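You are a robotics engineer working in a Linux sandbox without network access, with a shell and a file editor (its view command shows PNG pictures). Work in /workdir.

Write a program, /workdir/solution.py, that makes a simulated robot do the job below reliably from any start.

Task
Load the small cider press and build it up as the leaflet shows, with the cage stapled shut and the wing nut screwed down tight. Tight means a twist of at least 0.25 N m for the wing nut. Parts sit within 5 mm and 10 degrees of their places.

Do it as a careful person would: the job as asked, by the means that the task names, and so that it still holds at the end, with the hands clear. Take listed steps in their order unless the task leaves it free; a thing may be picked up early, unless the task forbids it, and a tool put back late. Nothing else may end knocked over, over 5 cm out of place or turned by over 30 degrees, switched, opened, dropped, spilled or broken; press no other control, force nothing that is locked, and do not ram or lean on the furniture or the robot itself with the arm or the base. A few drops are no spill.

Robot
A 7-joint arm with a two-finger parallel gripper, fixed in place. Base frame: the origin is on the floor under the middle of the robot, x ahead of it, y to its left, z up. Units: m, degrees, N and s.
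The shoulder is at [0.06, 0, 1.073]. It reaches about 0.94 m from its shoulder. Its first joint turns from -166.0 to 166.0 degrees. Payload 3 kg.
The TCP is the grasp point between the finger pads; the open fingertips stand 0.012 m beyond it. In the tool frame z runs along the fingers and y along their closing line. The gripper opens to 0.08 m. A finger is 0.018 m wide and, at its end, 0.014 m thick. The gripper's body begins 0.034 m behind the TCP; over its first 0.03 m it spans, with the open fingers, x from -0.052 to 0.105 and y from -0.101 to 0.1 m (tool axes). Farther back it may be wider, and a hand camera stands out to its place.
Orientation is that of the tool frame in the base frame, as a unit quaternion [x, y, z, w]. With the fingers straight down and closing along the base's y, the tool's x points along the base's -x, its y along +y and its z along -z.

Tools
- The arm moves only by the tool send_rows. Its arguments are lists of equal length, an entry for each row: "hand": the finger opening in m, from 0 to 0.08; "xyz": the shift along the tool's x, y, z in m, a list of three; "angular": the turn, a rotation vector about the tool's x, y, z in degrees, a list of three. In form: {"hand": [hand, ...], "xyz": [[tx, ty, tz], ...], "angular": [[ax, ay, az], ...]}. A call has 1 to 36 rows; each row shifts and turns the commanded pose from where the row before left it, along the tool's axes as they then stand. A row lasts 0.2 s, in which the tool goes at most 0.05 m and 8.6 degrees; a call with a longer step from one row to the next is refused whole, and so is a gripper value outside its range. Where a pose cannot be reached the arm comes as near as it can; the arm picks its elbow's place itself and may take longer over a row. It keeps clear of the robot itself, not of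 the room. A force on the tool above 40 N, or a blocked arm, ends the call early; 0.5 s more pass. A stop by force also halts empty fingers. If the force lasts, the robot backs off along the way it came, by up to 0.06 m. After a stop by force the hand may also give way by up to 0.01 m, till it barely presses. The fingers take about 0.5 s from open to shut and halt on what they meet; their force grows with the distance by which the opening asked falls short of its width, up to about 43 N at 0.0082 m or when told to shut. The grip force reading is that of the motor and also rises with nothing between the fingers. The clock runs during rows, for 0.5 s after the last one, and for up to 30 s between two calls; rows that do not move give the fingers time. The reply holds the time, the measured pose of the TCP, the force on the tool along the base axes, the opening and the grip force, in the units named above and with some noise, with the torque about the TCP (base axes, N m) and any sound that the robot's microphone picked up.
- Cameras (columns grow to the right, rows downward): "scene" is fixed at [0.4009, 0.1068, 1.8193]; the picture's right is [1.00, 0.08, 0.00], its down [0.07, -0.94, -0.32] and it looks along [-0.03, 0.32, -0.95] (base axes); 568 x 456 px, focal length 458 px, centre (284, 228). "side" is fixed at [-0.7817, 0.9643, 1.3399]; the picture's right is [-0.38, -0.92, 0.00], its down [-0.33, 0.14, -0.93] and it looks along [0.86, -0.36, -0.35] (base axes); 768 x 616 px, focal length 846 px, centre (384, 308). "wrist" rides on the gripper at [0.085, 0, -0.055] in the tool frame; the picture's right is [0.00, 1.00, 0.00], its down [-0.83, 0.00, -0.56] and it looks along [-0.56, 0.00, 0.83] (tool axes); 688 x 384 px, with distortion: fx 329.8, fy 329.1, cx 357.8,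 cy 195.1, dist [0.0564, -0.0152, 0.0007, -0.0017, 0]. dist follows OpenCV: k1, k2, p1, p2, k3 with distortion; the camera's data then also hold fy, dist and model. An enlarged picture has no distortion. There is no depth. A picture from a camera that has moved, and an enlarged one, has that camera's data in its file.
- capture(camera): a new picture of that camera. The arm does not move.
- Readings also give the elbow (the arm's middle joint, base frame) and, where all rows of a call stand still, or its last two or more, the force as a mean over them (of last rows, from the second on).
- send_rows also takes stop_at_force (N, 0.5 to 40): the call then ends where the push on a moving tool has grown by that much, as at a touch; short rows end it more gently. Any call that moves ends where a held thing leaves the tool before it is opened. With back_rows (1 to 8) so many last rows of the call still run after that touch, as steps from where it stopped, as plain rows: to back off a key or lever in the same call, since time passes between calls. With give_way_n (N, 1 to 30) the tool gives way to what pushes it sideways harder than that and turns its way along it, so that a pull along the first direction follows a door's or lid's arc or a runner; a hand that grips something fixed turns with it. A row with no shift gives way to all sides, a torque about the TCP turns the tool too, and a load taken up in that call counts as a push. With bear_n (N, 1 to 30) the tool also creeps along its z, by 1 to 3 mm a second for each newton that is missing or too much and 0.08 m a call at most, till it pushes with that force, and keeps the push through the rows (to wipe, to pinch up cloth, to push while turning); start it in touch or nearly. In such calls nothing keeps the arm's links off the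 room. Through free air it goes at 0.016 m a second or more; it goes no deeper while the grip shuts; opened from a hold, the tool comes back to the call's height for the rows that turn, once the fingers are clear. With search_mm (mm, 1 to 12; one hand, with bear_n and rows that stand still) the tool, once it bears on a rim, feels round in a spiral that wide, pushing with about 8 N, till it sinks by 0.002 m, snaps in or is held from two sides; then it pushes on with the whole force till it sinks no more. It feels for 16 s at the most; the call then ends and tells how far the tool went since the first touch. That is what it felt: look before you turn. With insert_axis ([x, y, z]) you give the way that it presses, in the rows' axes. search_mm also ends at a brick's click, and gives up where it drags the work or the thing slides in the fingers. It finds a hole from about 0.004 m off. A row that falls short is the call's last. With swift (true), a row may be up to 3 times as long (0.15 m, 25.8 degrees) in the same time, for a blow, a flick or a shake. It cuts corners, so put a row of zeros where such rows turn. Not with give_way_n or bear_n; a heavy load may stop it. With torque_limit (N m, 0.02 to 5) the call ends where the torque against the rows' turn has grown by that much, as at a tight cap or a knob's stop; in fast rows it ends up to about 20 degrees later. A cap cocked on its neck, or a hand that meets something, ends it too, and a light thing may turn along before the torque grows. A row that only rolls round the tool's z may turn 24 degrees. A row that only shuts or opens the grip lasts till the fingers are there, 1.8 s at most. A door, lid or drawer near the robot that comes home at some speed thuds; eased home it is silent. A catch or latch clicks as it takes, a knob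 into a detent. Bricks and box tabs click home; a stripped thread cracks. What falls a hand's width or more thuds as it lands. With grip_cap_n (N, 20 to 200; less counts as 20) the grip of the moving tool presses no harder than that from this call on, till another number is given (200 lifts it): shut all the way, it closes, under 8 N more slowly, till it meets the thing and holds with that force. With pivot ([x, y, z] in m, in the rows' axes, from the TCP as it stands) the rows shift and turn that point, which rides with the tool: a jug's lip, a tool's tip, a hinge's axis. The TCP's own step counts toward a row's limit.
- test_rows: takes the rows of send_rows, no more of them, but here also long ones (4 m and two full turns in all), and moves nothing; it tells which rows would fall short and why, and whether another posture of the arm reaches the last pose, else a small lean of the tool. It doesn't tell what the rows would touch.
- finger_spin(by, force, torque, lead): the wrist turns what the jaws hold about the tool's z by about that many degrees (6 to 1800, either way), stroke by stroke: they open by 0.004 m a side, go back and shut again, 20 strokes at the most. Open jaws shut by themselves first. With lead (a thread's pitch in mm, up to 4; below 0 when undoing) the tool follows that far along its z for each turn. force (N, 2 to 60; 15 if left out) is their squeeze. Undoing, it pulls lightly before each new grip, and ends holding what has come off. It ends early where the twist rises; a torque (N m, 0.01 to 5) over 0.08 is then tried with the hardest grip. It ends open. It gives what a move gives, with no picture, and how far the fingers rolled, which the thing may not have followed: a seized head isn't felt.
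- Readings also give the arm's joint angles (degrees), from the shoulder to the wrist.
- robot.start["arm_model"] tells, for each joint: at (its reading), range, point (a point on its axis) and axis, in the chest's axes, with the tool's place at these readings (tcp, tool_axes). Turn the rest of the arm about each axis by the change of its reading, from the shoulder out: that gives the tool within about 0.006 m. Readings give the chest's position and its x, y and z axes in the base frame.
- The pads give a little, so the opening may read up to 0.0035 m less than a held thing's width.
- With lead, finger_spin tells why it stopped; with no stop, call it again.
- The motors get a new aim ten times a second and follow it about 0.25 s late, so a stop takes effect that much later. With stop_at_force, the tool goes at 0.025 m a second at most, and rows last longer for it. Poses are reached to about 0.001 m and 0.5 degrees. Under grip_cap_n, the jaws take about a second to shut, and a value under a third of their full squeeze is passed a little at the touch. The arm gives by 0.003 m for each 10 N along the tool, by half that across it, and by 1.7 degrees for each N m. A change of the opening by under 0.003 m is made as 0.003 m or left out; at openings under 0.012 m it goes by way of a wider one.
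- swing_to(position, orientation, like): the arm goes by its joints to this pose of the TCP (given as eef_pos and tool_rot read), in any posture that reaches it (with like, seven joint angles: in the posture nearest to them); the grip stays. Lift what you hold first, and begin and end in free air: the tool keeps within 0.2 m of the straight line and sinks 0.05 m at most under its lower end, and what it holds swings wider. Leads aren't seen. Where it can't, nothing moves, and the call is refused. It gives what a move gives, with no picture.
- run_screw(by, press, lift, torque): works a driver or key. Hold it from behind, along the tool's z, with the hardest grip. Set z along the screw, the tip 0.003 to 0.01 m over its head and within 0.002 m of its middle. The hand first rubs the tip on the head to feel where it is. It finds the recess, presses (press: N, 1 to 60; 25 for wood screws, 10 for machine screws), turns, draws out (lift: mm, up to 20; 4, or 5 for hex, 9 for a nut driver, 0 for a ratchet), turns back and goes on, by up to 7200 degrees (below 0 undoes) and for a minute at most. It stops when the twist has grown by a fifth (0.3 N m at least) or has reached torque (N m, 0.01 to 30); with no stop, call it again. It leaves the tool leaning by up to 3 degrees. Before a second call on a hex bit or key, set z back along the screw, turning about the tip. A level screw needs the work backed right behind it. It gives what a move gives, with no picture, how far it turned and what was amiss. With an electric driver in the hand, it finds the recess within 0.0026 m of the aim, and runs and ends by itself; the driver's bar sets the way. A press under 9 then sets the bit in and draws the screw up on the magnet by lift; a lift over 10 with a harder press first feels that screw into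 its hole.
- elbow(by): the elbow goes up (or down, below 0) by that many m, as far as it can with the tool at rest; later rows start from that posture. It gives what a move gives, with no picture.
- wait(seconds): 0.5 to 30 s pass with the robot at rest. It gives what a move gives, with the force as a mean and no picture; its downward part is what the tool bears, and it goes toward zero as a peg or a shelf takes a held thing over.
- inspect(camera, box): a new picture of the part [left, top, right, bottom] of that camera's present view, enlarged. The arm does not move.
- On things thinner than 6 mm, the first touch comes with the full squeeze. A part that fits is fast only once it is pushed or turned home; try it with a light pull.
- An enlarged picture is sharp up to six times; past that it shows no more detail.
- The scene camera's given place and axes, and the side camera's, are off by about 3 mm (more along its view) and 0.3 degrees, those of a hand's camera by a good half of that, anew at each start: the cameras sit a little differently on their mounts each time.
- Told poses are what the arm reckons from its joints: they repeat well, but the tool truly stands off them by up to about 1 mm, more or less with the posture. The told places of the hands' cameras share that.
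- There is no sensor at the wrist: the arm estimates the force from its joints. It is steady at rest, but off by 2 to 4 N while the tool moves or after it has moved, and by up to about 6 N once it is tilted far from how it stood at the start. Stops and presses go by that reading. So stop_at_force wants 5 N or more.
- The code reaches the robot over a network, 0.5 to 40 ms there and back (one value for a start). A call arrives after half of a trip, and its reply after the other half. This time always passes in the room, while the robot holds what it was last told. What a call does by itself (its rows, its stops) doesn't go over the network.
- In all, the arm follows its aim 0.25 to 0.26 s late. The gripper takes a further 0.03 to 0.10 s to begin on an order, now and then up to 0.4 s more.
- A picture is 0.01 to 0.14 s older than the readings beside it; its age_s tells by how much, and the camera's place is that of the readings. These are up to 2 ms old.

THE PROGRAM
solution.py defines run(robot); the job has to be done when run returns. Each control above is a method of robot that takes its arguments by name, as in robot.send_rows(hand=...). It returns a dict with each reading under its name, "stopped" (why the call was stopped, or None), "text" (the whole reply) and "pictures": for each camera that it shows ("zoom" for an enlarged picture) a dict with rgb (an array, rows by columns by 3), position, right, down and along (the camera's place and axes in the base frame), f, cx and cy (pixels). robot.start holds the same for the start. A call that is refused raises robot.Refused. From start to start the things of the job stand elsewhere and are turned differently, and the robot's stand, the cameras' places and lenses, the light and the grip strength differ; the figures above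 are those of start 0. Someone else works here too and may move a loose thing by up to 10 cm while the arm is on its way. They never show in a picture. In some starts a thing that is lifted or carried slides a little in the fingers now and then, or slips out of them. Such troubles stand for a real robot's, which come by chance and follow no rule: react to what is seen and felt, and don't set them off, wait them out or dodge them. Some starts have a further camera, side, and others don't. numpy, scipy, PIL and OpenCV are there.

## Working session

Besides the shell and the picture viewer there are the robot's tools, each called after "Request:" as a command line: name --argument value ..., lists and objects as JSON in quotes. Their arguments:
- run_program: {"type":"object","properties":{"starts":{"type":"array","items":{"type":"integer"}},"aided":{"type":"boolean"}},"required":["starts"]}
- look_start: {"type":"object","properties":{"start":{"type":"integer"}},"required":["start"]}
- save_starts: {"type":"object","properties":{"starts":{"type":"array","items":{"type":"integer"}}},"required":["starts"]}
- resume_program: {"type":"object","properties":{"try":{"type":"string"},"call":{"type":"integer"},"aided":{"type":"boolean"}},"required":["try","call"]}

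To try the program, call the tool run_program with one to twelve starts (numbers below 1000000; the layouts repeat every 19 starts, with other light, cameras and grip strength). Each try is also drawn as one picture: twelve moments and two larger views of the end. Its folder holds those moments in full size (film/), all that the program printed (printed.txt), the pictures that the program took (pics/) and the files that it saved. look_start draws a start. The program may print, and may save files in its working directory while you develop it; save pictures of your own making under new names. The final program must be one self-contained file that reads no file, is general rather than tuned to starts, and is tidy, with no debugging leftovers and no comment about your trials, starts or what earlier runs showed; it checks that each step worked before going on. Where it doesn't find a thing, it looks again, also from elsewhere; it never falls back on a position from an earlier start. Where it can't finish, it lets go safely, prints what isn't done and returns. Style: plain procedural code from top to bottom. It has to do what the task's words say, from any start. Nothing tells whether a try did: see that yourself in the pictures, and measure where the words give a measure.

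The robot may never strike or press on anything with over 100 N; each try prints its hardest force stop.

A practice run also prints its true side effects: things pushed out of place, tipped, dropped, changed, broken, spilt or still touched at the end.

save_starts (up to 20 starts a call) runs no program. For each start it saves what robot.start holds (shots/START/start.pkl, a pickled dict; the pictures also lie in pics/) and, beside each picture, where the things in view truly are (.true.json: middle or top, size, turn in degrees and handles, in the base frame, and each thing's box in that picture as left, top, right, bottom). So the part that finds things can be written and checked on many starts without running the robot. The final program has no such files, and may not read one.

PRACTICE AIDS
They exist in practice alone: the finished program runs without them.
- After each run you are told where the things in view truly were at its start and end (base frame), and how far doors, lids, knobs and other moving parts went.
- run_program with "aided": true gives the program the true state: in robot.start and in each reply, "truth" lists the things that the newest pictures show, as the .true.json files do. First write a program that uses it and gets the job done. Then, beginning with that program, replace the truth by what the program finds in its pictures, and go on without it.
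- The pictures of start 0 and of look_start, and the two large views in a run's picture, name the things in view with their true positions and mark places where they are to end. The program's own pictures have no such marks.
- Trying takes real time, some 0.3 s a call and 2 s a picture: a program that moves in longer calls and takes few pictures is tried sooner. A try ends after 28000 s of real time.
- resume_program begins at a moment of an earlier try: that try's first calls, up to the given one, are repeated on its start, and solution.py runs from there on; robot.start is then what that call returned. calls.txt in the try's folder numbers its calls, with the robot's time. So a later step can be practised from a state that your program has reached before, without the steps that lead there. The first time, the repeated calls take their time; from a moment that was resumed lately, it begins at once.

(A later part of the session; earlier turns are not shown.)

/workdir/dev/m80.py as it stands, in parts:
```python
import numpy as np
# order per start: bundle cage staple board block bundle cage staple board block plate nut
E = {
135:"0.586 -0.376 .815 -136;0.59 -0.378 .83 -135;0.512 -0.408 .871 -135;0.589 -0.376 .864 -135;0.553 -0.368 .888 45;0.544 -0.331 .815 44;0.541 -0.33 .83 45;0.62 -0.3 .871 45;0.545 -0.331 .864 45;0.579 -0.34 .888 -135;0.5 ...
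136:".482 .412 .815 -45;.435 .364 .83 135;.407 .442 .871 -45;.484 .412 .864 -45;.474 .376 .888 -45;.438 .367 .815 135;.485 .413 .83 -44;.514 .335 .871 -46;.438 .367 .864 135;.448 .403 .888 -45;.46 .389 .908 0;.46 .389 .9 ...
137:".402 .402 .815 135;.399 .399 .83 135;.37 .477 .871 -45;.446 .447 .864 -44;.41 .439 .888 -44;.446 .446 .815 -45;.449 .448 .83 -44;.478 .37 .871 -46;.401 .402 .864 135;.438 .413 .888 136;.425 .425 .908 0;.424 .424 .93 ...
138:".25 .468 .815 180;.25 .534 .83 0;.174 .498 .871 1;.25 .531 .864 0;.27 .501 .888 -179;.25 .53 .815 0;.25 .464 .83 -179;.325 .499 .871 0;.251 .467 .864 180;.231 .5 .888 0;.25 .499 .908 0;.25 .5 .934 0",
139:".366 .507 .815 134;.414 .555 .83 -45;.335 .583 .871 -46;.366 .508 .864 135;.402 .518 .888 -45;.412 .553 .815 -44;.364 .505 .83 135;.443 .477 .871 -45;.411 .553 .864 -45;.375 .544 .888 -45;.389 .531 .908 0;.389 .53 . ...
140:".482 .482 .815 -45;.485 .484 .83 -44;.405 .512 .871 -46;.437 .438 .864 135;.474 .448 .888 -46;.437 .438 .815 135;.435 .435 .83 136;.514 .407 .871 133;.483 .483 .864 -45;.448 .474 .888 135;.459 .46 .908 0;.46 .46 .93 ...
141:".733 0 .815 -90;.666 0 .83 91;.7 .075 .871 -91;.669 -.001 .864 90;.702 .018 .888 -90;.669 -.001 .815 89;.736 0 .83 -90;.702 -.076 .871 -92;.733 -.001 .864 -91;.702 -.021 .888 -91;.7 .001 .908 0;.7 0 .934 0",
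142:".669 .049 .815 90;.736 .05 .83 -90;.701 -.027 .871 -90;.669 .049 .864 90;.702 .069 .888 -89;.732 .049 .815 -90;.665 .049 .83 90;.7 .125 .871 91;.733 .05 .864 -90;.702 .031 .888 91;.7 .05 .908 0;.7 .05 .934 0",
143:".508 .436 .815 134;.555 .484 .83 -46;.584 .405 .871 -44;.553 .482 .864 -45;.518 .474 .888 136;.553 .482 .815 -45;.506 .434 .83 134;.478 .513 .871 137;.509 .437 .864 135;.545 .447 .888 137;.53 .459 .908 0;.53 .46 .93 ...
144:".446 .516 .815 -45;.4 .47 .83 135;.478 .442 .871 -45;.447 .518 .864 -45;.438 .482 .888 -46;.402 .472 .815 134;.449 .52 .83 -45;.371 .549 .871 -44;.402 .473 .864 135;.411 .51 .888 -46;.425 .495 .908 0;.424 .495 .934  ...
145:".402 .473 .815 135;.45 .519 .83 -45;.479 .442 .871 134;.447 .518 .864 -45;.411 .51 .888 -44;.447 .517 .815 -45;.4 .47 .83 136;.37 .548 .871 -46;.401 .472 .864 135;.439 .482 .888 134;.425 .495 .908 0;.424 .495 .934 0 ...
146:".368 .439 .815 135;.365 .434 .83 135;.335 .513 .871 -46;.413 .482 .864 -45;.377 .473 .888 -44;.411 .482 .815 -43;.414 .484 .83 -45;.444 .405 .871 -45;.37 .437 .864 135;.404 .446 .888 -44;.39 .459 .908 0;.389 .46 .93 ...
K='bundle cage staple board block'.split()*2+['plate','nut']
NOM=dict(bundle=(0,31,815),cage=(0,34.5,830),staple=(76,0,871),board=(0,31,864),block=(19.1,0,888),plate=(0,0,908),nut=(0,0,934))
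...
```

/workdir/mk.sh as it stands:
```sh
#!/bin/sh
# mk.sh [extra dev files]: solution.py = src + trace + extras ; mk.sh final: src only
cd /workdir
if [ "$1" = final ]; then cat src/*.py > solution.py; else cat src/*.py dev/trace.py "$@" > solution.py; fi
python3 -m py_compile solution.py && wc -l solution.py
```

```bash
cd /workdir && for d in runs/083_start*; do echo "== $d"; grep -v '  \. ' $d/log.txt | grep -n 'LAB righted' ; done; echo; grep -v '  \. ' runs/083_start7/log.txt | sed -n 1,140p | cut -c1-200
```

```text
== runs/083_start2
63:[178 305s] LAB righted 0 True steps 9
101:[272 457s] LAB righted 0 False steps 5
155:[402 718s] LAB righted 1 True steps 5
200:[520 907s] LAB righted 1 False steps 6
== runs/083_start3
53:[183 320s] LAB righted 0 True steps 9
92:[281 475s] LAB righted 0 False steps 5
139:[393 649s] LAB righted 1 True steps 9
170:[485 790s] LAB righted 1 False steps 4
== runs/083_start7
40:[119 223s] LAB righted 0 True steps 9
71:[191 338s] LAB righted 0 False steps 4
110:[286 498s] LAB righted 1 True steps 9
128:[339 561s] LAB righted 1 False steps 2
== runs/083_start8
46:[125 221s] LAB righted 0 True steps 9
70:[181 309s] LAB righted 0 False steps 2
116:[295 489s] LAB righted 1 True steps 9
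136:[355 575s] LAB righted 1 False steps 3

[18 40s] refit v1 staple 0.9 [ 0.2 -1.3  0. ] [0. 0. 0.]
[18 40s] refit v1 staple 0.85 [-0.   0.9  0. ] [0.  0.  0.1]
[29 64s] survey ['pr', 'le', 'pl', 'bu', 'bu', 'ho', 'bo', 'bo', 'ca', 'ca', 'bl', 'bl', 'nu', 'st', 'st'] mount [-0.2 -1.5 -0.7] [0.1 0.1 0. ]
[29 64s] LAB state [-0.  0. -1.]
[29 67s] == pick block [0.378, 0.307, 0.75] at [ 0.  0. 20.] lean 31 skew (0, 0) cost 1.1 aside [0. 0. 0.] t 49.0
[32 74s] refit v5 block 0.74 [ 1.1  1.5 -0. ] [ 0.  -0.   3.2]
[34 77s] refit v6 block 0.83 [ 0.2 -0.3 -0. ] [-0.  -0.  -0.2]
[39 82s] LAB state [ 1.  0. -0.]
[39 88s] == pick block [0.378, 0.309, 0.749] at [ -6. -27.  10.] lean 45 skew (0, 0) cost 4.8 aside [0. 0. 0.] t 68.8
[42 93s] refit v7 block 0.61 [-0.  -0.2 -0. ] [ 0.3  0.  -0. ]
[44 97s] refit v8 block 0.48 [ 0.  -0.1  1.2] [-0.9  0.  -0. ]
[48 104s] hold v9 True [-2.4  0.  12.7] [-0.5 -0.2  0.7] 0.95 w 0.0193
[48 104s] == bench [0.64 0.2 ]
[55 120s] hold v10 True [1.1 0.  1.4] [ 0.3 -1.4 -0.3] 0.87 w 0.0193
[63 129s] refit v11 block 0.82 [-0.2 -0.   0.3] [-0.  -5.5  0. ]
[63 129s] LAB state [0. 1. 0.]
[63 132s] == pick block [0.629, 0.209, 0.788] at [  0. -39.  20.] lean 60 skew (0, 0) cost 1.2 aside [0. 0. 0.] t 104.0
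[70 140s] refit v12 block 0.57 [-14.2   0.   -0.5] [ 0.   4.1 -0. ]
[71 141s] LAB state [0. 1. 0.]
[71 144s] == pick block [0.623, 0.197, 0.788] at [  0. -27.  20.] lean 60 skew (0, 0) cost 1.2 aside [0. 0. 0.] t 117.8
[74 147s] refit v13 block 0.52 [-0.5  0.   0.1] [0.  1.6 0. ]
[75 148s] LAB state [0. 1. 0.]
[75 150s] == pick block [0.622, 0.198, 0.788] at [  0. -39.  20.] lean 52 skew (0, 0) cost 1.5 aside [0. 0. 0.] t 123.0
[78 156s] refit v14 block 0.74 [-0.9  0.   0.1] [0.  1.3 0. ]
[80 158s] refit v15 block 0.8 [-0.1  0.   0. ] [0.  0.6 0. ]
[87 164s] LAB state [-0.  1.  0.]
[87 167s] == pick block [0.623, 0.197, 0.788] at [  0. -39.  20.] lean 52 skew (0, 0) cost 1.5 aside [0. 0. 0.] t 144.9
[90 174s] refit v16 block 0.49 [ 0.8 -0.   2.1] [ 0.  -0.5 -0. ]
[91 176s] LAB state [0. 1. 0.]
[91 179s] == pick block [0.622, 0.198, 0.788] at [  0. -27.  20.] lean 52 skew (0, 0) cost 1.5 aside [0. 0. 0.] t 157.6
[94 187s] refit v17 block 0.74 [-0.6  0.   0.2] [-0.   2.1  0. ]
[96 189s] refit v18 block 0.84 [-0.4  0.  -0.1] [-0.  -0.8 -0. ]
[103 194s] LAB state [-0.  1.  0.]
[103 197s] == pick block [0.623, 0.197, 0.788] at [  0. -27.  20.] lean 52 skew (0, 0) cost 1.5 aside [0. 0. 0.] t 179.8
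[106 203s] refit v19 block 0.47 [ 0.8 -0.   2.2] [-0.   0.1 -0. ]
[107 205s] LAB state [-0.  1.  0.]
[107 209s] == pick block [0.622, 0.198, 0.788] at [  0. -39.  20.] lean 60 skew (0, 0) cost 1.6 aside [0. 0. 0.] t 192.5
[110 215s] refit v20 block 0.8 [-0.9  0.   0.6] [0. 2. 0.]
[112 217s] refit v21 block 0.71 [ 0.1  0.  -0. ] [ 0.  -0.6  0. ]
[119 223s] LAB righted 0 True steps 9
[119 223s] LAB state [ 0.  1. -0.]
[119 225s] == pick block [0.622, 0.197, 0.788] at [  0. -39.  20.] lean 60 skew (0, 0) cost 1.6 aside [0. 0. 0.] t 214.8
[122 235s] refit v22 block 0.52 [-0.2  0.  -1.5] [ 0.  -0.3 -0. ]
[123 236s] LAB state [ 0.  1. -0.]
[123 239s] == pick block [0.623, 0.197, 0.788] at [  0. -27.  20.] lean 60 skew (0, 0) cost 1.6 aside [0. 0. 0.] t 228.6
[126 250s] refit v23 block 0.67 [0.2 0.  0.2] [-0. -0.  0.]
[128 252s] refit v24 block 0.64 [-0.4  0.  -0.2] [ 0.   0.1 -0. ]
[134 260s] hold v25 True [-0.7  0.  -0.8] [ 0.1 -2.3  0. ] 0.67 w 0.0174
[134 260s] == bench [0.66 0.21]
[139 276s] hold v26 True [0.1 0.1 0.1] [-0.   0.2  0.2] 0.87 w 0.0174
[141 279s]   ! send_rows {'stop_at_force': 8} ['stopped in row 4: the force on the tool changed by as much as was asked']
[146 283s] refit v27 block 0.79 [ 0.  -0.9 -0. ] [-0.   0.   0.4]
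[146 283s] LAB state [ 0.  0. -1.]
[146 286s] == pick block [0.665, 0.209, 0.75] at [ 0.  0. 20.] lean 0 skew (0, 0) cost 0.0 aside [0. 0. 0.] t 270.1
[153 293s] refit v28 block 0.74 [ 0.6 -0.5  0. ] [-0.   0.  -0.2]
[155 295s] refit v29 block 0.78 [ 0.2 -0.5  0. ] [ 0.  -0.  -0.2]
[159 300s]   ! send_rows {} ['stopped in row 7: the held thing left the tool']
[160 300s] == look round ['block'] t 292.4
[164 306s] found v30 [('block', [0.67, 0.209, 0.75], 30, None)]
[168 310s] refit v31 block 0.64 [-0.   0.1 -0. ] [-0.  -0.  -1.4]
[168 310s] refit v31 block 0.64 [ 0.  0. -0.] [-0. -0.  0.]
[168 310s] LAB state [-0.  0. -1.]
[168 314s] == pick block [0.67, 0.21, 0.75] at [ 0.  0. 20.] lean 0 skew (0, 0) cost 0.0 aside [0. 0. 0.] t 304.1
[173 321s] refit v32 block 0.74 [-0.6  0.3 -0. ] [-0.  -0.   0.8]
[175 323s] refit v33 block 0.84 [ 0.1 -0.4  0. ] [-0.  -0.   0.4]
[181 329s] hold v34 True [-0.3  0.1 -0.3] [ 0.1 -2.5 -0.1] 0.94 w 0.0174
[181 329s] == bench [0.66 0.21]
[183 330s] hold v35 True [ 0. -0.  0.] [-0.   0.2  0. ] 0.93 w 0.0174
[187 335s]   ! send_rows {'stop_at_force': 8} ['stopped in row 4: the force on the tool changed by as much as was asked']
[191 338s] refit v36 block 0.72 [1.5 0.4 0. ] [-0.  -0.  -0.5]
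[191 338s] LAB righted 0 False steps 4
[191 338s] LAB state [ 0.  0. -1.]
[191 342s] == pick block [0.08, 0.637, 0.75] at [ 0.  0. 20.] lean 0 skew (0, 0) cost 0.0 aside [0. 0. 0.] t 334.6
[198 349s] refit v37 block 0.69 [ 1.3 -1.7 -0. ] [-0.   0.   0.7]
[200 352s] refit v38 block 0.78 [-0.1  0.2  0. ] [ 0.   0.  -0.7]
[207 356s] LAB state [ 1. -0.  0.]
[207 359s] == pick block [0.082, 0.637, 0.749] at [ -6. -39.  10.] lean 45 skew (0, 0) cost 4.8 aside [0. 0. 0.] t 360.6
[210 365s] refit v39 block 0.59 [-0.  -0.7 -1.8] [-0.4  0.   0. ]
[212 369s] refit v40 block 0.57 [-0.   0.4  2.4] [ 0.7 -0.   0. ]
[216 376s] hold v41 True [-7.3  0.   6.1] [-0.2 -1.3  0.3] 0.79 w 0.0193
[216 376s] == bench [0.17 0.56]
[222 395s] hold v42 True [ 0.9 -0.4 -2.2] [ 0.1 -1.9  0.4] 0.78 w 0.0193
[224 400s]   ! send_rows {'stop_at_force': 8} ['stopped in row 4: the force on the tool changed by as much as was asked']
[229 404s] refit v43 block 0.8 [-1.9 -0.  -1. ] [-0.   5.5 -0. ]
[229 404s] LAB state [0. 1. 0.]
[229 408s] == pick block [0.174, 0.56, 0.788] at [  0. -27.  20.] lean 60 skew (0, 0) cost 1.6 aside [0. 0. 0.] t 399.6
[236 419s] refit v44 block 0.48 [-9.8  0.  -0.6] [ 0.  -5.7 -0. ]
[237 420s] LAB state [-0.  1.  0.]
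[237 423s] == pick block [0.173, 0.572, 0.788] at [  0. -39.  20.] lean 45 skew (0, 0) cost 1.7 aside [0. 0. 0.] t 416.4
[240 427s] refit v45 block 0.67 [-0.3  0.  -0.3] [ 0.  -1.4 -0. ]
[242 430s] refit v46 block 0.68 [-0.5  0.   0.5] [0.  1.3 0. ]
[247 435s] LAB state [-0.  1. -0.]
[247 438s] == pick block [0.172, 0.572, 0.788] at [  0. -39.  20.] lean 45 skew (0, 0) cost 1.7 aside [0. 0. 0.] t 432.6
[250 443s] refit v47 block 0.57 [ 0.3  0.  -0.4] [ 0.  -1.3 -0. ]
[252 446s] refit v48 block 0.52 [ 0.5  0.  -0.3] [-0.   0.5 -0. ]
[254 448s] LAB state [-0.  1. -0.]
[254 450s] == pick block [0.172, 0.572, 0.788] at [  0. -27.  20.] lean 45 skew (0, 0) cost 1.7 aside [0. 0. 0.] t 444.8
[257 455s] refit v49 block 0.85 [-0.1  0.  -0.5] [ 0.  -0.6 -0. ]
[259 457s] refit v50 block 0.71 [-0.2  0.   0.7] [ 0.   0.1 -0. ]
[266 463s] LAB state [ 0.  1. -0.]
[266 466s] == pick block [0.172, 0.572, 0.788] at [  0. -27.  20.] lean 45 skew (0, 0) cost 1.7 aside [0. 0. 0.] t 462.2
[269 471s] refit v51 block 0.52 [ 0.4 -0.   1.7] [-0.  -0.9 -0. ]
[270 472s] LAB state [ 0.  1. -0.]
[270 475s] == pick block [0.173, 0.571, 0.788] at [ 0. 27. 20.] lean 45 skew (0, 0) cost 1.8 aside [0. 0. 0.] t 470.0
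[273 480s] refit v52 block 0.69 [-0.5  0.   0.5] [-0.  -0.3 -0. ]
[275 483s] refit v53 block 0.56 [-0.1 -0.   0.1] [0.  0.3 0. ]
[282 489s] LAB state [0. 1. 0.]
[282 492s] == pick block [0.172, 0.572, 0.788] at [  0. -39.  20.] lean 52 skew (0, 0) cost 1.9 aside [0. 0. 0.] t 488.5
[285 497s] refit v54 block 0.57 [ 0.9 -0.   1.7] [-0. -2. -0.]
[286 498s] LAB righted 1 True steps 9
[286 498s] LAB state [0. 1. 0.]
[286 500s] == pick block [0.172, 0.572, 0.788] at [ 0. 27. 20.] lean 52 skew (0, 0) cost 1.7 aside [0. 0. 0.] t 496.6
[289 505s] refit v55 block 0.81 [-0.6  0.  -0.3] [0.  1.1 0. ]
[291 507s] refit v56 block 0.87 [-0.3  0.   0. ] [0.  0.6 0. ]
[296 512s] hold v57 True [-0.5  0.1  0.5] [ 1.   0.3 -0.9] 0.7 w 0.0174
[296 512s] == bench [0.18 0.56]
[308 529s] hold v58 True [ 0.3 -0.   0.4] [-0.5  0.1  0.4] 0.74 w 0.0174
[310 532s]   ! send_rows {'stop_at_force': 8} ['stopped in row 4: the force on the tool changed by as much as was asked']
[315 535s] refit v59 block 0.68 [ 0.1 -1.6 -0.2] [-0.   0.1 -1. ]
[315 536s] LAB state [-0.   0.1 -1. ]
[315 539s] == pick block [0.176, 0.558, 0.755] at [ 0.  0. 20.] lean 0 skew (0, 0) cost 0.0 aside [0. 0. 0.] t 533.2
[321 544s] refit v60 block 0.57 [0.5 0.7 0.1] [-0.   0.  -0.5]
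[323 547s] refit v61 block 0.7 [ 0.1 -0.3 -0. ] [ 0.1 -0.2  2.2]
[329 552s] hold v62 True [-2.6 -0.1  7.6] [-0.4 -4.4  0.4] 0.91 w 0.0174
[329 552s] == bench [0.17 0.56]
[331 554s] hold v63 True [0.4 0.1 0.4] [-0.  -2.6 -0.1] 0.89 w 0.0174
[339 561s] refit v64 block 0.73 [ 0.3 -1.3 -0. ] [-0.  -0.   0.4]
[339 561s] LAB righted 1 False steps 2
[339 561s] PRINT The press is built up and the wing nut is tight.
[341 564s] end 566.2
```

```bash
cd /workdir && grep -n "def better_attitudes" -A45 src/f_plan.py; grep -n "'block'" src/b_shapes.py src/e_find.py src/f_plan.py; grep -n "def down_of" -B2 -A22 src/b_shapes.py
```

```text
116:def better_attitudes(kind, down):
117-    """The ways to let a fallen part go so that it surely comes upright, or at least lies handier than it does.
118-
119-    Returns the directions that point down as it is let go, those that do at rest, and the costs. The first leaves it as it is.
120-    """
121-    aims = unit(np.array([UPRIGHT, *HANDIER.get(kind, [])], float))
122-    handy = (aims @ down).max() > 0.85
123-    aims = aims[:0 if kind == 'bundle' else 1 if handy else None]
124-    heights, angles = np.linspace(-1, 1, 2000), 2.39996 * np.arange(2000)
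125-    downs = np.vstack([aims, np.c_[np.sqrt(1 - heights ** 2)[:, None] * np.c_[np.cos(angles), np.sin(angles)], heights]])
126-    rests, found = comes_to_rest(kind, downs), [(down, down, NO_BETTER)]
127-    for number, aim in enumerate(aims):
128-        tilts = downs[(downs @ downs[rests @ aim < 0.95].T).max(1) < np.cos(0.13)]
129-        if number == 0 and kind == 'board':
130-            tilts = unit(np.array(BOARD_TILTS))
131-        if kind == 'block':  # let go aslant, it bounces on to any side
132-            tilts = tilts[tilts @ aim > 0.98]
133-        found += [(new, aim, 2.0 * (number > 0) + np.linalg.norm(new - aim) * 2) for new in tilts]
134-    return map(np.array, zip(*found))
135-
136-
137-def roll_opening(kind, width):
138-    return width + (0.024 if kind == 'board' else 0.012)
139-
140-
141-def best_release(kind, pose, width, attitudes):
142-    """How best to set a fallen part down by a grasp: its pose as it is let go, its pose at rest, and the cost.
143-
144-    Where the hand would meet the bench first, the part is let go a little above it. A bundle
145-    is stood on the bench's edge, for which its weight has to be well beyond the fingertips.
146-    """
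147-    beyond = apply(inverse(pose), np.array(BALANCE[kind]) * MM)[2] - FINGER['high'][2]
148-    if kind == 'bundle' and beyond > 0.012:
149-        return resting(kind, UPRIGHT), resting(kind, UPRIGHT), max(0, 0.018 - beyond) / 0.004
150-    downs, aims, costs = attitudes
151-    depths = [(apply(frame, shape['corners']) @ downs.T).max(0)
152-              for shape, frame in [(SHAPES[kind], np.eye(4))] + gripper(pose, roll_opening(kind, width))]
153-    falls = np.max([depths[0], depths[1] + 0.008, depths[2] + 0.004, depths[3] + 0.004], axis=0) - depths[0]
154-    leans = np.degrees(np.arccos(np.clip(downs @ pose[:3, 2], -1, 1)))
155-    costs = np.r_[costs[0], np.where((falls < 0.035) & (leans < 86), costs + falls / 0.015 + (leans / 60) ** 2, np.inf)[1:]]
156-    best = costs.argmin()
157-    release = resting(kind, downs[best])
158-    corners = apply(release, SHAPES[kind]['corners'])
159-    foot, aim = shift(*corners[corners[:, 2].argmin()]), release[:3, :3] @ aims[best]
160-    settled = foot @ turn(*unit(np.cross(aim, UPRIGHT)) * np.degrees(np.arccos(min(1, -aim[2])))) @ inverse(foot) @ release
161-    settled[2, 3] -= apply(settled, SHAPES[kind]['corners'])[:, 2].min()
src/b_shapes.py:175:    'block': make_shape([box(-9, 9, -48, 48, 0, 20)]),
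src/e_find.py:10:    'block': ((0.21, 0.07, -0.46), (0.08, 0.11, 0.45)), 'board': ((0.065, 0.14, 0.1), (0.06, 0.06, 0.45)),
src/e_find.py:154:            turns = np.arange(0, SYMMETRY.get(kind, 360) if upright or kind == 'block' else 360, np.clip(0.4 / shape['radius'], 6, 10))
src/f_plan.py:5:ORDER = ('bundle', 'cage', 'staple', 'board', 'block', 'plate', 'nut')
src/f_plan.py:131:        if kind == 'block':  # let go aslant, it bounces on to any side
src/f_plan.py:191:                           cost=abs(lean) / 140 + np.hypot(x, z) / 0.015 + (180 - tilt_of(pose)) / 60 * (kind in ('staple', 'block')))
214-
215-
216:def down_of(thing):
217-    return -thing['pose'][2, :3]
218-
219-
220-def fallen(thing):
221-    return bool(tilt_of(thing['pose']) > 48)
222-
223-
224-def gap_to_points(shape, points, most):
225-    """Distance of the nearest point from a shape, in the shape's frame; never more than most."""
226-    near = points[((points > shape['low'] - most) & (points < shape['high'] + most)).all(1)]
227-    if not len(near):
228-        return most
229-    heights = near @ shape['planes'][:, :3].T + shape['planes'][:, 3]
230-    return min(most, np.maximum.reduceat(heights, shape['first'], axis=1).min())
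231-
232-
233-def clearance(movers, obstacles, most=0.02):
234-    """The least gap between two lists of (shape, pose); below 0 where they overlap."""
235-    for shape, pose in movers:
236-        centre = apply(pose, shape['middle'])
237-        for other, other_pose in obstacles:
238-            reach = max(most, 0.001)
```

```bash
cd /workdir && ./mk.sh final && cp solution.py final_e.py && rm -rf src_old14 && cp -r src src_old14 && awk 'length > 150 {print FILENAME": "FNR": "length}' solution.py; grep -n -i -E "open\(|pickle|truth|_L\(|LAB|start [0-9]|trial|earlier run" solution.py; python3 -m pyflakes solution.py 2>&1 | head
```

```text
2342 solution.py
python3.13: No module named pyflakes
```

Request:
run_program --starts '[147,148,149,150,151,152,153,154,155,156,157,158]'

```text
start 147: the program ran to its end; ended at 579 s after 383 calls; force stops 0; side effects: none; picture: runs/084_start147/film.png
truly, at the start (base frame, m): pulp bundle middle [0.225, 0.594, 0.771], turned 52.0 degrees; cage half middle [0.226, 0.738, 0.786], turned -151.0 degrees; cage staple middle [0.091, 0.584, 0.767], turned -36.0 degrees; half-moon board middle [0.0, 0.734, 0.758], turned -7.0 degrees; press block middle [0.212, 0.48, 0.75], turned 114.0 degrees; pulp bundle middle [0.372, 0.34, 0.771], turned -3.0 degrees; cage half middle [0.532, 0.478, 0.786], turned -137.0 degrees; cage staple middle [0.124, 0.63, 0.767], turned -36.0 degrees; half-moon board middle [0.591, 0.309, 0.758], turned -91.0 degrees; press block middle [0.704, 0.363, 0.75], turned -117.0 degrees; pressure plate middle [0.576, 0.1, 0.75], turned -116.0 degrees; wing nut middle [0.651, 0.477, 0.755], turned -159.0 degrees
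truly, at the end (base frame, m): pulp bundle middle [0.367, 0.508, 0.815], turned 135.0 degrees; cage half middle [0.364, 0.505, 0.83], turned 135.0 degrees; cage staple middle [0.335, 0.583, 0.871], turned -48.0 degrees; half-moon board middle [0.412, 0.554, 0.864], turned -45.0 degrees; press block middle [0.376, 0.545, 0.888], turned 134.0 degrees; pulp bundle middle [0.411, 0.552, 0.815], turned -45.0 degrees; cage half middle [0.414, 0.555, 0.83], turned -45.0 degrees; cage staple middle [0.443, 0.476, 0.871], turned -48.0 degrees; half-moon board middle [0.367, 0.509, 0.864], turned 135.0 degrees; press block middle [0.403, 0.518, 0.888], turned -45.0 degrees; pressure plate middle [0.389, 0.531, 0.908], turned -102.0 degrees; wing nut middle [0.389, 0.53, 0.934], turned 178.0 degrees; staple block middle [0.108, 0.607, 0.753], turned -36.0 degrees; leaflet middle [0.575, 0.765, 0.873], turned -42.0 degrees
The press is built up and the wing nut is tight.

start 148: the program ran to its end; ended at 611 s after 380 calls; force stops 0; side effects: none; picture: runs/084_start148/film.png
truly, at the start (base frame, m): pulp bundle middle [0.165, 0.557, 0.771], turned 38.0 degrees; cage half middle [0.336, 0.6, 0.786], turned -140.0 degrees; cage staple middle [0.14, 0.67, 0.767], turned -15.0 degrees; half-moon board middle [0.401, 0.528, 0.758], turned -139.0 degrees; press block middle [0.012, 0.635, 0.75], turned -66.0 degrees; pulp bundle middle [0.43, 0.219, 0.771], turned 100.0 degrees; cage half middle [0.547, 0.362, 0.786], turned 61.0 degrees; cage staple middle [0.154, 0.724, 0.767], turned -15.0 degrees; half-moon board middle [0.568, 0.17, 0.758], turned 52.0 degrees; press block middle [0.63, 0.05, 0.75], turned 25.0 degrees; pressure plate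 middle [0.808, 0.202, 0.75], turned 64.0 degrees; wing nut middle [0.682, 0.21, 0.755], turned 163.0 degrees; staple block middle [0.147, 0.697, 0.753], turned -15.0 degrees
truly, at the end (base frame, m): pulp bundle middle [0.412, 0.41, 0.815], turned -45.0 degrees; cage half middle [0.364, 0.364, 0.83], turned 135.0 degrees; cage staple middle [0.336, 0.442, 0.871], turned -49.0 degrees; half-moon board middle [0.412, 0.41, 0.864], turned -45.0 degrees; press block middle [0.403, 0.375, 0.888], turned -45.0 degrees; pulp bundle middle [0.368, 0.366, 0.815], turned 136.0 degrees; cage half middle [0.415, 0.412, 0.83], turned -46.0 degrees; cage staple middle [0.442, 0.334, 0.871], turned -46.0 degrees; half-moon board middle [0.367, 0.366, 0.864], turned 135.0 degrees; press block middle [0.376, 0.402, 0.888], turned 135.0 degrees; pressure plate middle [0.389, 0.389, 0.908], turned 70.0 degrees; wing nut middle [0.389, 0.389, 0.934], turned 154.0 degrees
The press is built up and the wing nut is tight.

start 149: the program ran to its end; ended at 704 s after 471 calls; force stops 0; side effects: none; picture: runs/084_start149/film.png
truly, at the start (base frame, m): pulp bundle middle [0.198, 0.59, 0.771], turned 139.0 degrees; cage half middle [0.524, 0.667, 0.786], turned 146.0 degrees; cage staple middle [0.161, 0.693, 0.767], turned -42.0 degrees; half-moon board middle [0.343, 0.77, 0.758], turned -78.0 degrees; press block middle [0.152, 0.832, 0.75], turned -77.0 degrees; pulp bundle middle [0.39, 0.389, 0.771], turned -30.0 degrees; cage half middle [0.738, 0.444, 0.786], turned 95.0 degrees; cage staple middle [0.199, 0.734, 0.767], turned -42.0 degrees; half-moon board middle [0.634, 0.35, 0.758], turned -37.0 degrees; press block middle [0.79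, 0.24, 0.75], turned -20.0 degrees; pressure plate middle [0.547, 0.214, 0.75], turned -73.0 degrees; wing nut middle [0.701, 0.219, 0.755], turned -45.0 degrees
truly, at the end (base frame, m): pulp bundle middle [0.473, 0.474, 0.815], turned 134.0 degrees; cage half middle [0.52, 0.52, 0.83], turned -44.0 degrees; cage staple middle [0.442, 0.548, 0.871], turned -46.0 degrees; half-moon board middle [0.473, 0.473, 0.864], turned 135.0 degrees; press block middle [0.509, 0.482, 0.888], turned -45.0 degrees; pulp bundle middle [0.518, 0.516, 0.815], turned -44.0 degrees; cage half middle [0.471, 0.47, 0.83], turned 135.0 degrees; cage staple middle [0.55, 0.442, 0.871], turned -46.0 degrees; half-moon board middle [0.519, 0.518, 0.864], turned -45.0 degrees; press block middle [0.482, 0.51, 0.888], turned -45.0 degrees; pressure plate middle [0.495, 0.495, 0.908], turned -67.0 degrees; wing nut middle [0.495, 0.495, 0.934], turned -60.0 degrees
The press is built up and the wing nut is tight.

start 150: the program ran to its end; ended at 693 s after 429 calls; force stops 0; side effects: none; picture: runs/084_start150/film.png
truly, at the start (base frame, m): pulp bundle middle [0.339, 0.514, 0.771], turned -75.0 degrees; cage half middle [0.508, 0.628, 0.786], turned 79.0 degrees; cage staple middle [0.286, 0.661, 0.767], turned -28.0 degrees; half-moon board middle [0.157, 0.747, 0.758], turned 71.0 degrees; press block middle [0.212, 0.609, 0.75], turned 37.0 degrees; pulp bundle middle [0.691, 0.255, 0.771], turned -50.0 degrees; cage half middle [0.897, 0.277, 0.786], turned 36.0 degrees; cage staple middle [0.312, 0.711, 0.767], turned -28.0 degrees; half-moon board middle [0.415, 0.353, 0.758], turned 144.0 degrees; press block middle [0.544, 0.326, 0.75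], turned 30.0 degrees; pressure plate middle [0.61, 0.177, 0.75], turned -103.0 degrees; wing nut middle [0.687, 0.431, 0.755], turned 9.0 degrees
truly, at the end (base frame, m): pulp bundle middle [0.508, 0.437, 0.815], turned 135.0 degrees; cage half middle [0.505, 0.435, 0.83], turned 136.0 degrees; cage staple middle [0.584, 0.408, 0.871], turned -45.0 degrees; half-moon board middle [0.553, 0.483, 0.864], turned -45.0 degrees; press block middle [0.543, 0.446, 0.888], turned 135.0 degrees; pulp bundle middle [0.553, 0.482, 0.815], turned -44.0 degrees; cage half middle [0.555, 0.485, 0.83], turned -45.0 degrees; cage staple middle [0.475, 0.513, 0.871], turned -45.0 degrees; half-moon board middle [0.508, 0.437, 0.864], turned 135.0 degrees; press block middle [0.518, 0.475, 0.888], turned 135.0 degrees; pressure plate middle [0.53, 0.46, 0.908], turned -96.0 degrees; wing nut middle [0.53, 0.46, 0.934], turned -3.0 degrees
The press is built up and the wing nut is tight.

start 151: the program ran to its end; ended at 644 s after 414 calls; force stops 0; side effects: none; picture: runs/084_start151/film.png
truly, at the start (base frame, m): pulp bundle middle [0.266, 0.686, 0.771], turned 64.0 degrees; cage half middle [0.484, 0.685, 0.786], turned -100.0 degrees; cage staple middle [0.116, 0.696, 0.767], turned -45.0 degrees; half-moon board middle [0.27, 0.526, 0.758], turned -7.0 degrees; press block middle [0.263, 0.796, 0.75], turned 128.0 degrees; pulp bundle middle [0.45, 0.364, 0.771], turned 98.0 degrees; cage half middle [0.762, 0.349, 0.786], turned -176.0 degrees; cage staple middle [0.155, 0.736, 0.767], turned -45.0 degrees; half-moon board middle [0.564, 0.295, 0.758], turned 50.0 degrees; press block middle [0.37, 0.321, 0.75], turned -150.0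 degrees; pressure plate middle [0.704, 0.135, 0.75], turned -47.0 degrees; wing nut middle [0.507, 0.205, 0.755], turned 139.0 degrees
truly, at the end (base frame, m): pulp bundle middle [0.481, 0.552, 0.815], turned -46.0 degrees; cage half middle [0.483, 0.556, 0.83], turned -45.0 degrees; cage staple middle [0.405, 0.584, 0.871], turned 136.0 degrees; half-moon board middle [0.481, 0.554, 0.864], turned -45.0 degrees; press block middle [0.472, 0.517, 0.888], turned 136.0 degrees; pulp bundle middle [0.438, 0.508, 0.815], turned 135.0 degrees; cage half middle [0.434, 0.506, 0.83], turned 135.0 degrees; cage staple middle [0.512, 0.477, 0.871], turned -44.0 degrees; half-moon board middle [0.437, 0.509, 0.864], turned 135.0 degrees; press block middle [0.445, 0.543, 0.888], turned -45.0 degrees; pressure plate middle [0.459, 0.53, 0.908], turned -42.0 degrees; wing nut middle [0.46, 0.53, 0.934], turned 121.0 degrees; staple block middle [0.135, 0.716, 0.753], turned -45.0 degrees
The press is built up and the wing nut is tight.

start 152: the program ran to its end; ended at 689 s after 433 calls; force stops 0; side effects: none; picture: runs/084_start152/film.png
truly, at the start (base frame, m): pulp bundle middle [0.225, 0.496, 0.771], turned 134.0 degrees; cage half middle [0.272, 0.8, 0.786], turned 117.0 degrees; cage staple middle [0.041, 0.727, 0.767], turned -15.0 degrees; half-moon board middle [0.25, 0.625, 0.758], turned -130.0 degrees; press block middle [0.144, 0.688, 0.75], turned 43.0 degrees; pulp bundle middle [0.568, 0.146, 0.771], turned -121.0 degrees; cage half middle [0.497, 0.56, 0.786], turned 47.0 degrees; cage staple middle [0.056, 0.781, 0.767], turned -15.0 degrees; half-moon board middle [0.5, 0.422, 0.758], turned -133.0 degrees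; press block middle [0.463, 0.234, 0.75], turned 111.0 degrees; pressure plate middle [0.649, 0.433, 0.75], turned 67.0 degrees; wing nut middle [0.601, 0.273, 0.755], turned -73.0 degrees
truly, at the end (base frame, m): pulp bundle middle [0.332, 0.544, 0.815], turned 135.0 degrees; cage half middle [0.329, 0.541, 0.83], turned 135.0 degrees; cage staple middle [0.408, 0.512, 0.871], turned -46.0 degrees; half-moon board middle [0.376, 0.59, 0.864], turned -45.0 degrees; press block middle [0.367, 0.554, 0.888], turned -45.0 degrees; pulp bundle middle [0.376, 0.589, 0.815], turned -45.0 degrees; cage half middle [0.379, 0.591, 0.83], turned -45.0 degrees; cage staple middle [0.3, 0.619, 0.871], turned -45.0 degrees; half-moon board middle [0.331, 0.544, 0.864], turned 135.0 degrees; press block middle [0.34, 0.58, 0.888], turned 136.0 degrees; pressure plate middle [0.354, 0.566, 0.908], turned 81.0 degrees; wing nut middle [0.353, 0.566, 0.934], turned -31.0 degrees; leaflet middle [0.597, 0.786, 0.873], turned -53.0 degrees
The press is built up and the wing nut is tight.

start 153: the program ran to its end; ended at 614 s after 387 calls; force stops 0; side effects: none; picture: runs/084_start153/film.png
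truly, at the start (base frame, m): pulp bundle middle [0.225, 0.404, 0.771], turned -103.0 degrees; cage half middle [0.422, 0.578, 0.786], turned -115.0 degrees; cage staple middle [0.242, 0.671, 0.767], turned -34.0 degrees; half-moon board middle [0.19, 0.557, 0.758], turned 147.0 degrees; press block middle [0.024, 0.582, 0.75], turned -25.0 degrees; pulp bundle middle [0.622, 0.013, 0.771], turned 94.0 degrees; cage half middle [0.638, 0.357, 0.786], turned 105.0 degrees; cage staple middle [0.274, 0.717, 0.767], turned -34.0 degrees; half-moon board middle [0.383, 0.268, 0.758], turned 79.0 degrees; press block middle [0.818, 0.196, 0.75], turned 74.0 degrees; pressure plate middle [0.438, 0.121, 0.75], turned 20.0 degrees; wing nut middle [0.546, 0.167, 0.755], turned 75.0 degrees
truly, at the end (base frame, m): pulp bundle middle [0.447, 0.446, 0.815], turned -44.0 degrees; cage half middle [0.449, 0.449, 0.83], turned -45.0 degrees; cage staple middle [0.478, 0.37, 0.871], turned -45.0 degrees; half-moon board middle [0.402, 0.402, 0.864], turned 135.0 degrees; press block middle [0.412, 0.438, 0.888], turned -46.0 degrees; pulp bundle middle [0.403, 0.402, 0.815], turned 136.0 degrees; cage half middle [0.399, 0.399, 0.83], turned 135.0 degrees; cage staple middle [0.371, 0.478, 0.871], turned -46.0 degrees; half-moon board middle [0.448, 0.446, 0.864], turned -45.0 degrees; press block middle [0.437, 0.409, 0.888], turned 134.0 degrees; pressure plate middle [0.425, 0.425, 0.908], turned 28.0 degrees; wing nut middle [0.424, 0.424, 0.934], turned 60.0 degrees
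The press is built up and the wing nut is tight.

start 154: the program ran to its end; ended at 877 s after 523 calls; force stops 0; side effects: none; picture: runs/084_start154/film.png
truly, at the start (base frame, m): pulp bundle middle [0.92, 0.022, 0.771], turned -30.0 degrees; cage half middle [0.729, -0.381, 0.786], turned -39.0 degrees; cage staple middle [0.847, -0.078, 0.767], turned -136.0 degrees; half-moon board middle [0.691, -0.155, 0.758], turned -2.0 degrees; press block middle [0.755, -0.026, 0.75], turned 40.0 degrees; pulp bundle middle [0.338, -0.57, 0.771], turned 134.0 degrees; cage half middle [0.565, -0.533, 0.786], turned -31.0 degrees; cage staple middle [0.886, -0.118, 0.767], turned -136.0 degrees; half-moon board middle [0.414, -0.446, 0.758], turned -4.0 degrees; press block middle [0.428, -0.205, 0.75], turned 117.0 degrees; pressure plate middle [0.207, -0.603, 0.75], turned 154.0 degrees; wing nut middle [0.395, -0.317, 0.755], turned -174.0 degrees
truly, at the end (base frame, m): pulp bundle middle [0.543, -0.332, 0.815], turned 44.0 degrees; cage half middle [0.589, -0.379, 0.83], turned -135.0 degrees; cage staple middle [0.511, -0.408, 0.871], turned -135.0 degrees; half-moon board middle [0.586, -0.378, 0.865], turned -135.0 degrees; press block middle [0.549, -0.369, 0.888], turned 45.0 degrees; pulp bundle middle [0.587, -0.377, 0.815], turned 46.0 degrees; cage half middle [0.54, -0.331, 0.83], turned 45.0 degrees; cage staple middle [0.618, -0.302, 0.871], turned 46.0 degrees; half-moon board middle [0.542, -0.334, 0.864], turned 45.0 degrees; press block middle [0.577, -0.342, 0.888], turned -135.0 degrees; pressure plate middle [0.566, -0.354, 0.908], turned -143.0 degrees; wing nut middle [0.566, -0.354, 0.934], turned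 178.0 degrees
The press is built up and the wing nut is tight.

start 155: the program ran to its end; ended at 612 s after 394 calls; force stops 0; side effects: none; picture: runs/084_start155/film.png
truly, at the start (base frame, m): pulp bundle middle [0.399, 0.218, 0.771], turned -14.0 degrees; cage half middle [0.47, 0.591, 0.786], turned 173.0 degrees; cage staple middle [0.22, 0.505, 0.767], turned -32.0 degrees; half-moon board middle [0.354, 0.74, 0.758], turned -59.0 degrees; press block middle [0.116, 0.565, 0.75], turned 39.0 degrees; pulp bundle middle [0.607, 0.145, 0.771], turned -115.0 degrees; cage half middle [0.762, 0.28, 0.786], turned -123.0 degrees; cage staple middle [0.25, 0.552, 0.767], turned -32.0 degrees; half-moon board middle [0.627, 0.447, 0.758], turned -2.0 degrees; press block middle [0.57, 0.275, 0.75], turned -169.0 degrees; pressure plate middle [0.794, 0.136, 0.75], turned 83.0 degrees; wing nut middle [0.66, 0.049, 0.755], turned -6.0 degrees; staple block middle [0.235, 0.529, 0.753], turned -32.0 degrees
truly, at the end (base frame, m): pulp bundle middle [0.438, 0.367, 0.815], turned 135.0 degrees; cage half middle [0.435, 0.365, 0.83], turned 135.0 degrees; cage staple middle [0.406, 0.443, 0.871], turned -47.0 degrees; half-moon board middle [0.482, 0.412, 0.864], turned -45.0 degrees; press block middle [0.475, 0.377, 0.888], turned -45.0 degrees; pulp bundle middle [0.483, 0.41, 0.815], turned -46.0 degrees; cage half middle [0.485, 0.413, 0.83], turned -44.0 degrees; cage staple middle [0.514, 0.335, 0.871], turned -47.0 degrees; half-moon board middle [0.438, 0.367, 0.864], turned 135.0 degrees; press block middle [0.447, 0.404, 0.888], turned -45.0 degrees; pressure plate middle [0.46, 0.389, 0.908], turned 90.0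 degrees; wing nut middle [0.46, 0.389, 0.934], turned -28.0 degrees; staple block middle [0.235, 0.529, 0.753], turned -32.0 degrees
The press is built up and the wing nut is tight.

start 156: the program ran to its end; ended at 614 s after 397 calls; force stops 0; side effects: none; picture: runs/084_start156/film.png
truly, at the start (base frame, m): pulp bundle middle [0.036, 0.595, 0.771], turned 132.0 degrees; cage half middle [0.337, 0.651, 0.786], turned 148.0 degrees; cage staple middle [0.163, 0.577, 0.767], turned -25.0 degrees; half-moon board middle [0.449, 0.558, 0.758], turned 62.0 degrees; press block middle [0.209, 0.454, 0.75], turned -78.0 degrees; pulp bundle middle [0.328, 0.292, 0.771], turned 115.0 degrees; cage half middle [0.596, 0.353, 0.786], turned 127.0 degrees; cage staple middle [0.187, 0.628, 0.767], turned -25.0 degrees; half-moon board middle [0.639, 0.017, 0.758], turned -154.0 degrees; press block middle [0.481, 0.167, 0.75], turned 177.0 degrees; pressure plate middle [0.748, 0.075, 0.75], turned 44.0 degrees; wing nut middle [0.713, 0.234, 0.755], turned 108.0 degrees
truly, at the end (base frame, m): pulp bundle middle [0.403, 0.402, 0.815], turned 136.0 degrees; cage half middle [0.399, 0.399, 0.83], turned 135.0 degrees; cage staple middle [0.37, 0.477, 0.871], turned -45.0 degrees; half-moon board middle [0.447, 0.447, 0.864], turned -45.0 degrees; press block middle [0.439, 0.411, 0.888], turned -46.0 degrees; pulp bundle middle [0.447, 0.447, 0.815], turned -45.0 degrees; cage half middle [0.449, 0.449, 0.83], turned -44.0 degrees; cage staple middle [0.479, 0.371, 0.871], turned -46.0 degrees; half-moon board middle [0.402, 0.402, 0.864], turned 135.0 degrees; press block middle [0.412, 0.439, 0.888], turned 134.0 degrees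; pressure plate middle [0.425, 0.425, 0.908], turned 49.0 degrees; wing nut middle [0.424, 0.424, 0.934], turned 123.0 degrees; staple block middle [0.175, 0.602, 0.753], turned -25.0 degrees; leaflet middle [0.624, 0.7, 0.873], turned -44.0 degrees
The press is built up and the wing nut is tight.

start 157: the program ran to its end; ended at 717 s after 486 calls; force stops 0; side effects: none; picture: runs/084_start157/film.png
truly, at the start (base frame, m): pulp bundle middle [0.146, 0.365, 0.771], turned 172.0 degrees; cage half middle [0.075, 0.587, 0.786], turned 30.0 degrees; cage staple middle [-0.133, 0.478, 0.767], turned 2.0 degrees; half-moon board middle [0.252, 0.677, 0.758], turned 32.0 degrees; press block middle [0.021, 0.447, 0.75], turned -140.0 degrees; pulp bundle middle [0.61, 0.338, 0.771], turned 4.0 degrees; cage half middle [0.421, 0.592, 0.786], turned 17.0 degrees; cage staple middle [-0.135, 0.534, 0.767], turned 2.0 degrees; half-moon board middle [0.479, 0.479, 0.758], turned 164.0 degrees; press block middle [0.408, 0.359, 0.75], turned 18.0 degrees; pressure plate middle [0.676, 0.618, 0.75], turned 118.0 degrees; wing nut middle [0.608, 0.471, 0.755], turned -45.0 degrees; staple block middle [-0.134, 0.506, 0.753], turned 2.0 degrees
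truly, at the end (base frame, m): pulp bundle middle [0.25, 0.468, 0.815], turned -179.0 degrees; cage half middle [0.249, 0.535, 0.83], turned 0.0 degrees; cage staple middle [0.325, 0.5, 0.871], turned 1.0 degrees; half-moon board middle [0.249, 0.532, 0.864], turned -1.0 degrees; press block middle [0.269, 0.5, 0.888], turned -180.0 degrees; pulp bundle middle [0.25, 0.531, 0.815], turned 0.0 degrees; cage half middle [0.25, 0.465, 0.83], turned -180.0 degrees; cage staple middle [0.173, 0.5, 0.871], turned 1.0 degrees; half-moon board middle [0.249, 0.468, 0.864], turned 180.0 degrees; press block middle [0.23, 0.501, 0.888], turned 0.0 degrees; pressure plate middle [0.249, 0.5, 0.908], turned 104.0 degrees; wing nut middle [0.25, 0.5, 0.934], turned -17.0 degrees
The press is built up and the wing nut is tight.

start 158: the program ran to its end; ended at 729 s after 451 calls; force stops 1, the hardest at 40 N; side effects: none; picture: runs/084_start158/film.png
truly, at the start (base frame, m): pulp bundle middle [0.218, 0.456, 0.771], turned 129.0 degrees; cage half middle [0.345, 0.686, 0.786], turned 149.0 degrees; cage staple middle [-0.001, 0.723, 0.767], turned -49.0 degrees; half-moon board middle [0.217, 0.636, 0.758], turned 117.0 degrees; press block middle [0.358, 0.808, 0.75], turned 32.0 degrees; pulp bundle middle [0.43, 0.258, 0.771], turned -36.0 degrees; cage half middle [0.6, 0.467, 0.786], turned 132.0 degrees; cage staple middle [0.041, 0.76, 0.767], turned -49.0 degrees; half-moon board middle [0.481, 0.384, 0.758], turned 15.0 degrees; press block middle [0.675, 0.131, 0.75], turned -145.0 degrees; pressure plate middle [0.539, 0.193, 0.75], turned -136.0 degrees; wing nut middle [0.67, 0.37, 0.755], turned -142.0 degrees
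truly, at the end (base frame, m): pulp bundle middle [0.368, 0.51, 0.815], turned 135.0 degrees; cage half middle [0.414, 0.555, 0.83], turned -45.0 degrees; cage staple middle [0.335, 0.583, 0.871], turned -46.0 degrees; half-moon board middle [0.367, 0.509, 0.864], turned 135.0 degrees; press block middle [0.375, 0.545, 0.888], turned -46.0 degrees; pulp bundle middle [0.411, 0.552, 0.815], turned -45.0 degrees; cage half middle [0.364, 0.505, 0.83], turned 135.0 degrees; cage staple middle [0.443, 0.476, 0.871], turned -45.0 degrees; half-moon board middle [0.412, 0.553, 0.864], turned -46.0 degrees; press block middle [0.402, 0.518, 0.888], turned -46.0 degrees; pressure plate middle [0.389, 0.531, 0.908], turned -128.0 degrees; wing nut middle [0.389, 0.53, 0.934], turned -147.0 degrees
The press is built up and the wing nut is tight.
```

```bash
cd /workdir && python3 - <<'EOF'
import re
src = open('dev/m80.py').read()
tail = src[src.index("K='bundle"):]
E = '''import numpy as np
E = {
147:".367 .508 .815 135;.364 .505 .83 135;.335 .583 .871 -48;.412 .554 .864 -45;.376 .545 .888 134;.411 .552 .815 -45;.414 .555 .83 -45;.443 .476 .871 -48;.367 .509 .864 135;.403 .518 .888 -45;.389 .531 .908 0;.389 .53 .934 0",
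148:".412 .41 .815 -45;.364 .364 .83 135;.336 .442 .871 -49;.412 .41 .864 -45;.403 .375 .888 -45;.368 .366 .815 136;.415 .412 .83 -46;.442 .334 .871 -46;.367 .366 .864 135;.376 .402 .888 135;.389 .389 .908 0;.389 .389 .934 0",
149:".473 .474 .815 134;.52 .52 .83 -44;.442 .548 .871 -46;.473 .473 .864 135;.509 .482 .888 -45;.518 .516 .815 -44;.471 .47 .83 135;.55 .442 .871 -46;.519 .518 .864 -45;.482 .51 .888 -45;.495 .495 .908 0;.495 .495 .934 0",
150:".508 .437 .815 135;.505 .435 .83 136;.584 .408 .871 -45;.553 .483 .864 -45;.543 .446 .888 135;.553 .482 .815 -44;.555 .485 .83 -45;.475 .513 .871 -45;.508 .437 .864 135;.518 .475 .888 135;.53 .46 .908 0;.53 .46 .934 0",
151:".481 .552 .815 -46;.483 .556 .83 -45;.405 .584 .871 136;.481 .554 .864 -45;.472 .517 .888 136;.438 .508 .815 135;.434 .506 .83 135;.512 .477 .871 -44;.437 .509 .864 135;.445 .543 .888 -45;.459 .53 .908 0;.46 .53 .934 0",
152:".332 .544 .815 135;.329 .541 .83 135;.408 .512 .871 -46;.376 .59 .864 -45;.367 .554 .888 -45;.376 .589 .815 -45;.379 .591 .83 -45;.3 .619 .871 -45;.331 .544 .864 135;.34 .58 .888 136;.354 .566 .908 0;.353 .566 .934 0",
153:".447 .446 .815 -44;.449 .449 .83 -45;.478 .37 .871 -45;.402 .402 .864 135;.412 .438 .888 -46;.403 .402 .815 136;.399 .399 .83 135;.371 .478 .871 -46;.448 .446 .864 -45;.437 .409 .888 134;.425 .425 .908 0;.424 .424 .934 0",
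154:".543 -.332 .815 44;.589 -.379 .83 -135;.511 -.408 .871 -135;.586 -.378 .865 -135;.549 -.369 .888 45;.587 -.377 .815 46;.54 -.331 .83 45;.618 -.302 .871 46;.542 -.334 .864 45;.577 -.342 .888 -135;.566 -.354 .908 0;.566 -.354 .934 0",
155:".438 .367 .815 135;.435 .365 .83 135;.406 .443 .871 -47;.482 .412 .864 -45;.475 .377 .888 -45;.483 .41 .815 -46;.485 .413 .83 -44;.514 .335 .871 -47;.438 .367 .864 135;.447 .404 .888 -45;.46 .389 .908 0;.46 .389 .934 0",
156:".403 .402 .815 136;.399 .399 .83 135;.37 .477 .871 -45;.447 .447 .864 -45;.439 .411 .888 -46;.447 .447 .815 -45;.449 .449 .83 -44;.479 .371 .871 -46;.402 .402 .864 135;.412 .439 .888 134;.425 .425 .908 0;.424 .424 .934 0",
157:".25 .468 .815 -179;.249 .535 .83 0;.325 .5 .871 1;.249 .532 .864 -1;.269 .5 .888 -180;.25 .531 .815 0;.25 .465 .83 -180;.173 .5 .871 1;.249 .468 .864 180;.23 .501 .888 0;.249 .5 .908 0;.25 .5 .934 0",
158:".368 .51 .815 135;.414 .555 .83 -45;.335 .583 .871 -46;.367 .509 .864 135;.375 .545 .888 -46;.411 .552 .815 -45;.364 .505 .83 135;.443 .476 .871 -45;.412 .553 .864 -46;.402 .518 .888 -46;.389 .531 .908 0;.389 .53 .934 0"}
'''
open('dev/m84.py','w').write(E+tail)
EOF
python3 dev/m84.py; ls runs/084_start158; head -5 runs/084_start158/calls.txt; grep -n -i -E "40|force|stop" runs/084_start158/calls.txt | grep -v -E "stop_at_force" | head -20; cat dev/t79.py
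```

```text
147 worst 2.3 mm (board), 3 deg
148 worst 2.1 mm (cage), 4 deg
149 worst 2.3 mm (board), 1 deg
150 worst 2.1 mm (block), 1 deg
151 worst 2.3 mm (board), 1 deg
152 worst 2.3 mm (board), 1 deg
153 worst 2.1 mm (board), 1 deg
154 worst 3.8 mm (block), 1 deg
155 worst 2.1 mm (block), 2 deg
156 worst 2.1 mm (block), 1 deg
157 worst 1.4 mm (board), 1 deg
158 worst 2.1 mm (bundle), 1 deg
calls.txt
film
film.png
pics
printed.txt
solution.py
1 5.6 s send_rows
2 6.7 s swing_to
3 7.7 s swing_to
4 8.7 s swing_to
5 9.7 s swing_to
40:40 66.9 s send_rows
140:140 254.4 s send_rows
236:236 400.1 s swing_to
237:237 401.1 s swing_to
238:238 402.0 s swing_to
239:239 403.0 s swing_to
240:240 403.8 s send_rows
241:241 404.6 s swing_to
242:242 405.4 s swing_to
243:243 406.3 s send_rows
244:244 407.1 s swing_to
245:245 408.1 s swing_to
246:246 409.5 s send_rows
247:247 409.5 s inspect
258:258 440.7 s swing_to
340:340 556.1 s inspect
400:400 647.0 s inspect
401:401 649.8 s send_rows
402:402 650.7 s send_rows
403:403 651.6 s send_rows
# search-like looks (camera high up) in the middle of a final-build run
import sys,glob,json,numpy as np
for s in range(int(sys.argv[2]),int(sys.argv[3])+1):
    d=f'/workdir/runs/{sys.argv[1]}_start{s}'
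    calls=[l.split() for l in open(d+'/calls.txt')]
    ins=[int(c[0]) for c in calls if c[3]=='inspect']
    fs=sorted(glob.glob(d+'/pics/*_zoom.json'))
    out=[]
    for c,f in zip(ins,fs):
        j=json.load(open(f)); p=np.array(j['position']); a=np.array(j['along'])
        out.append((c,p,a))
    print(s,len(calls),len(ins),len(fs))
    print('   ',' '.join(f"{c}:{p[2]:.2f}" for c,p,a in out))
```

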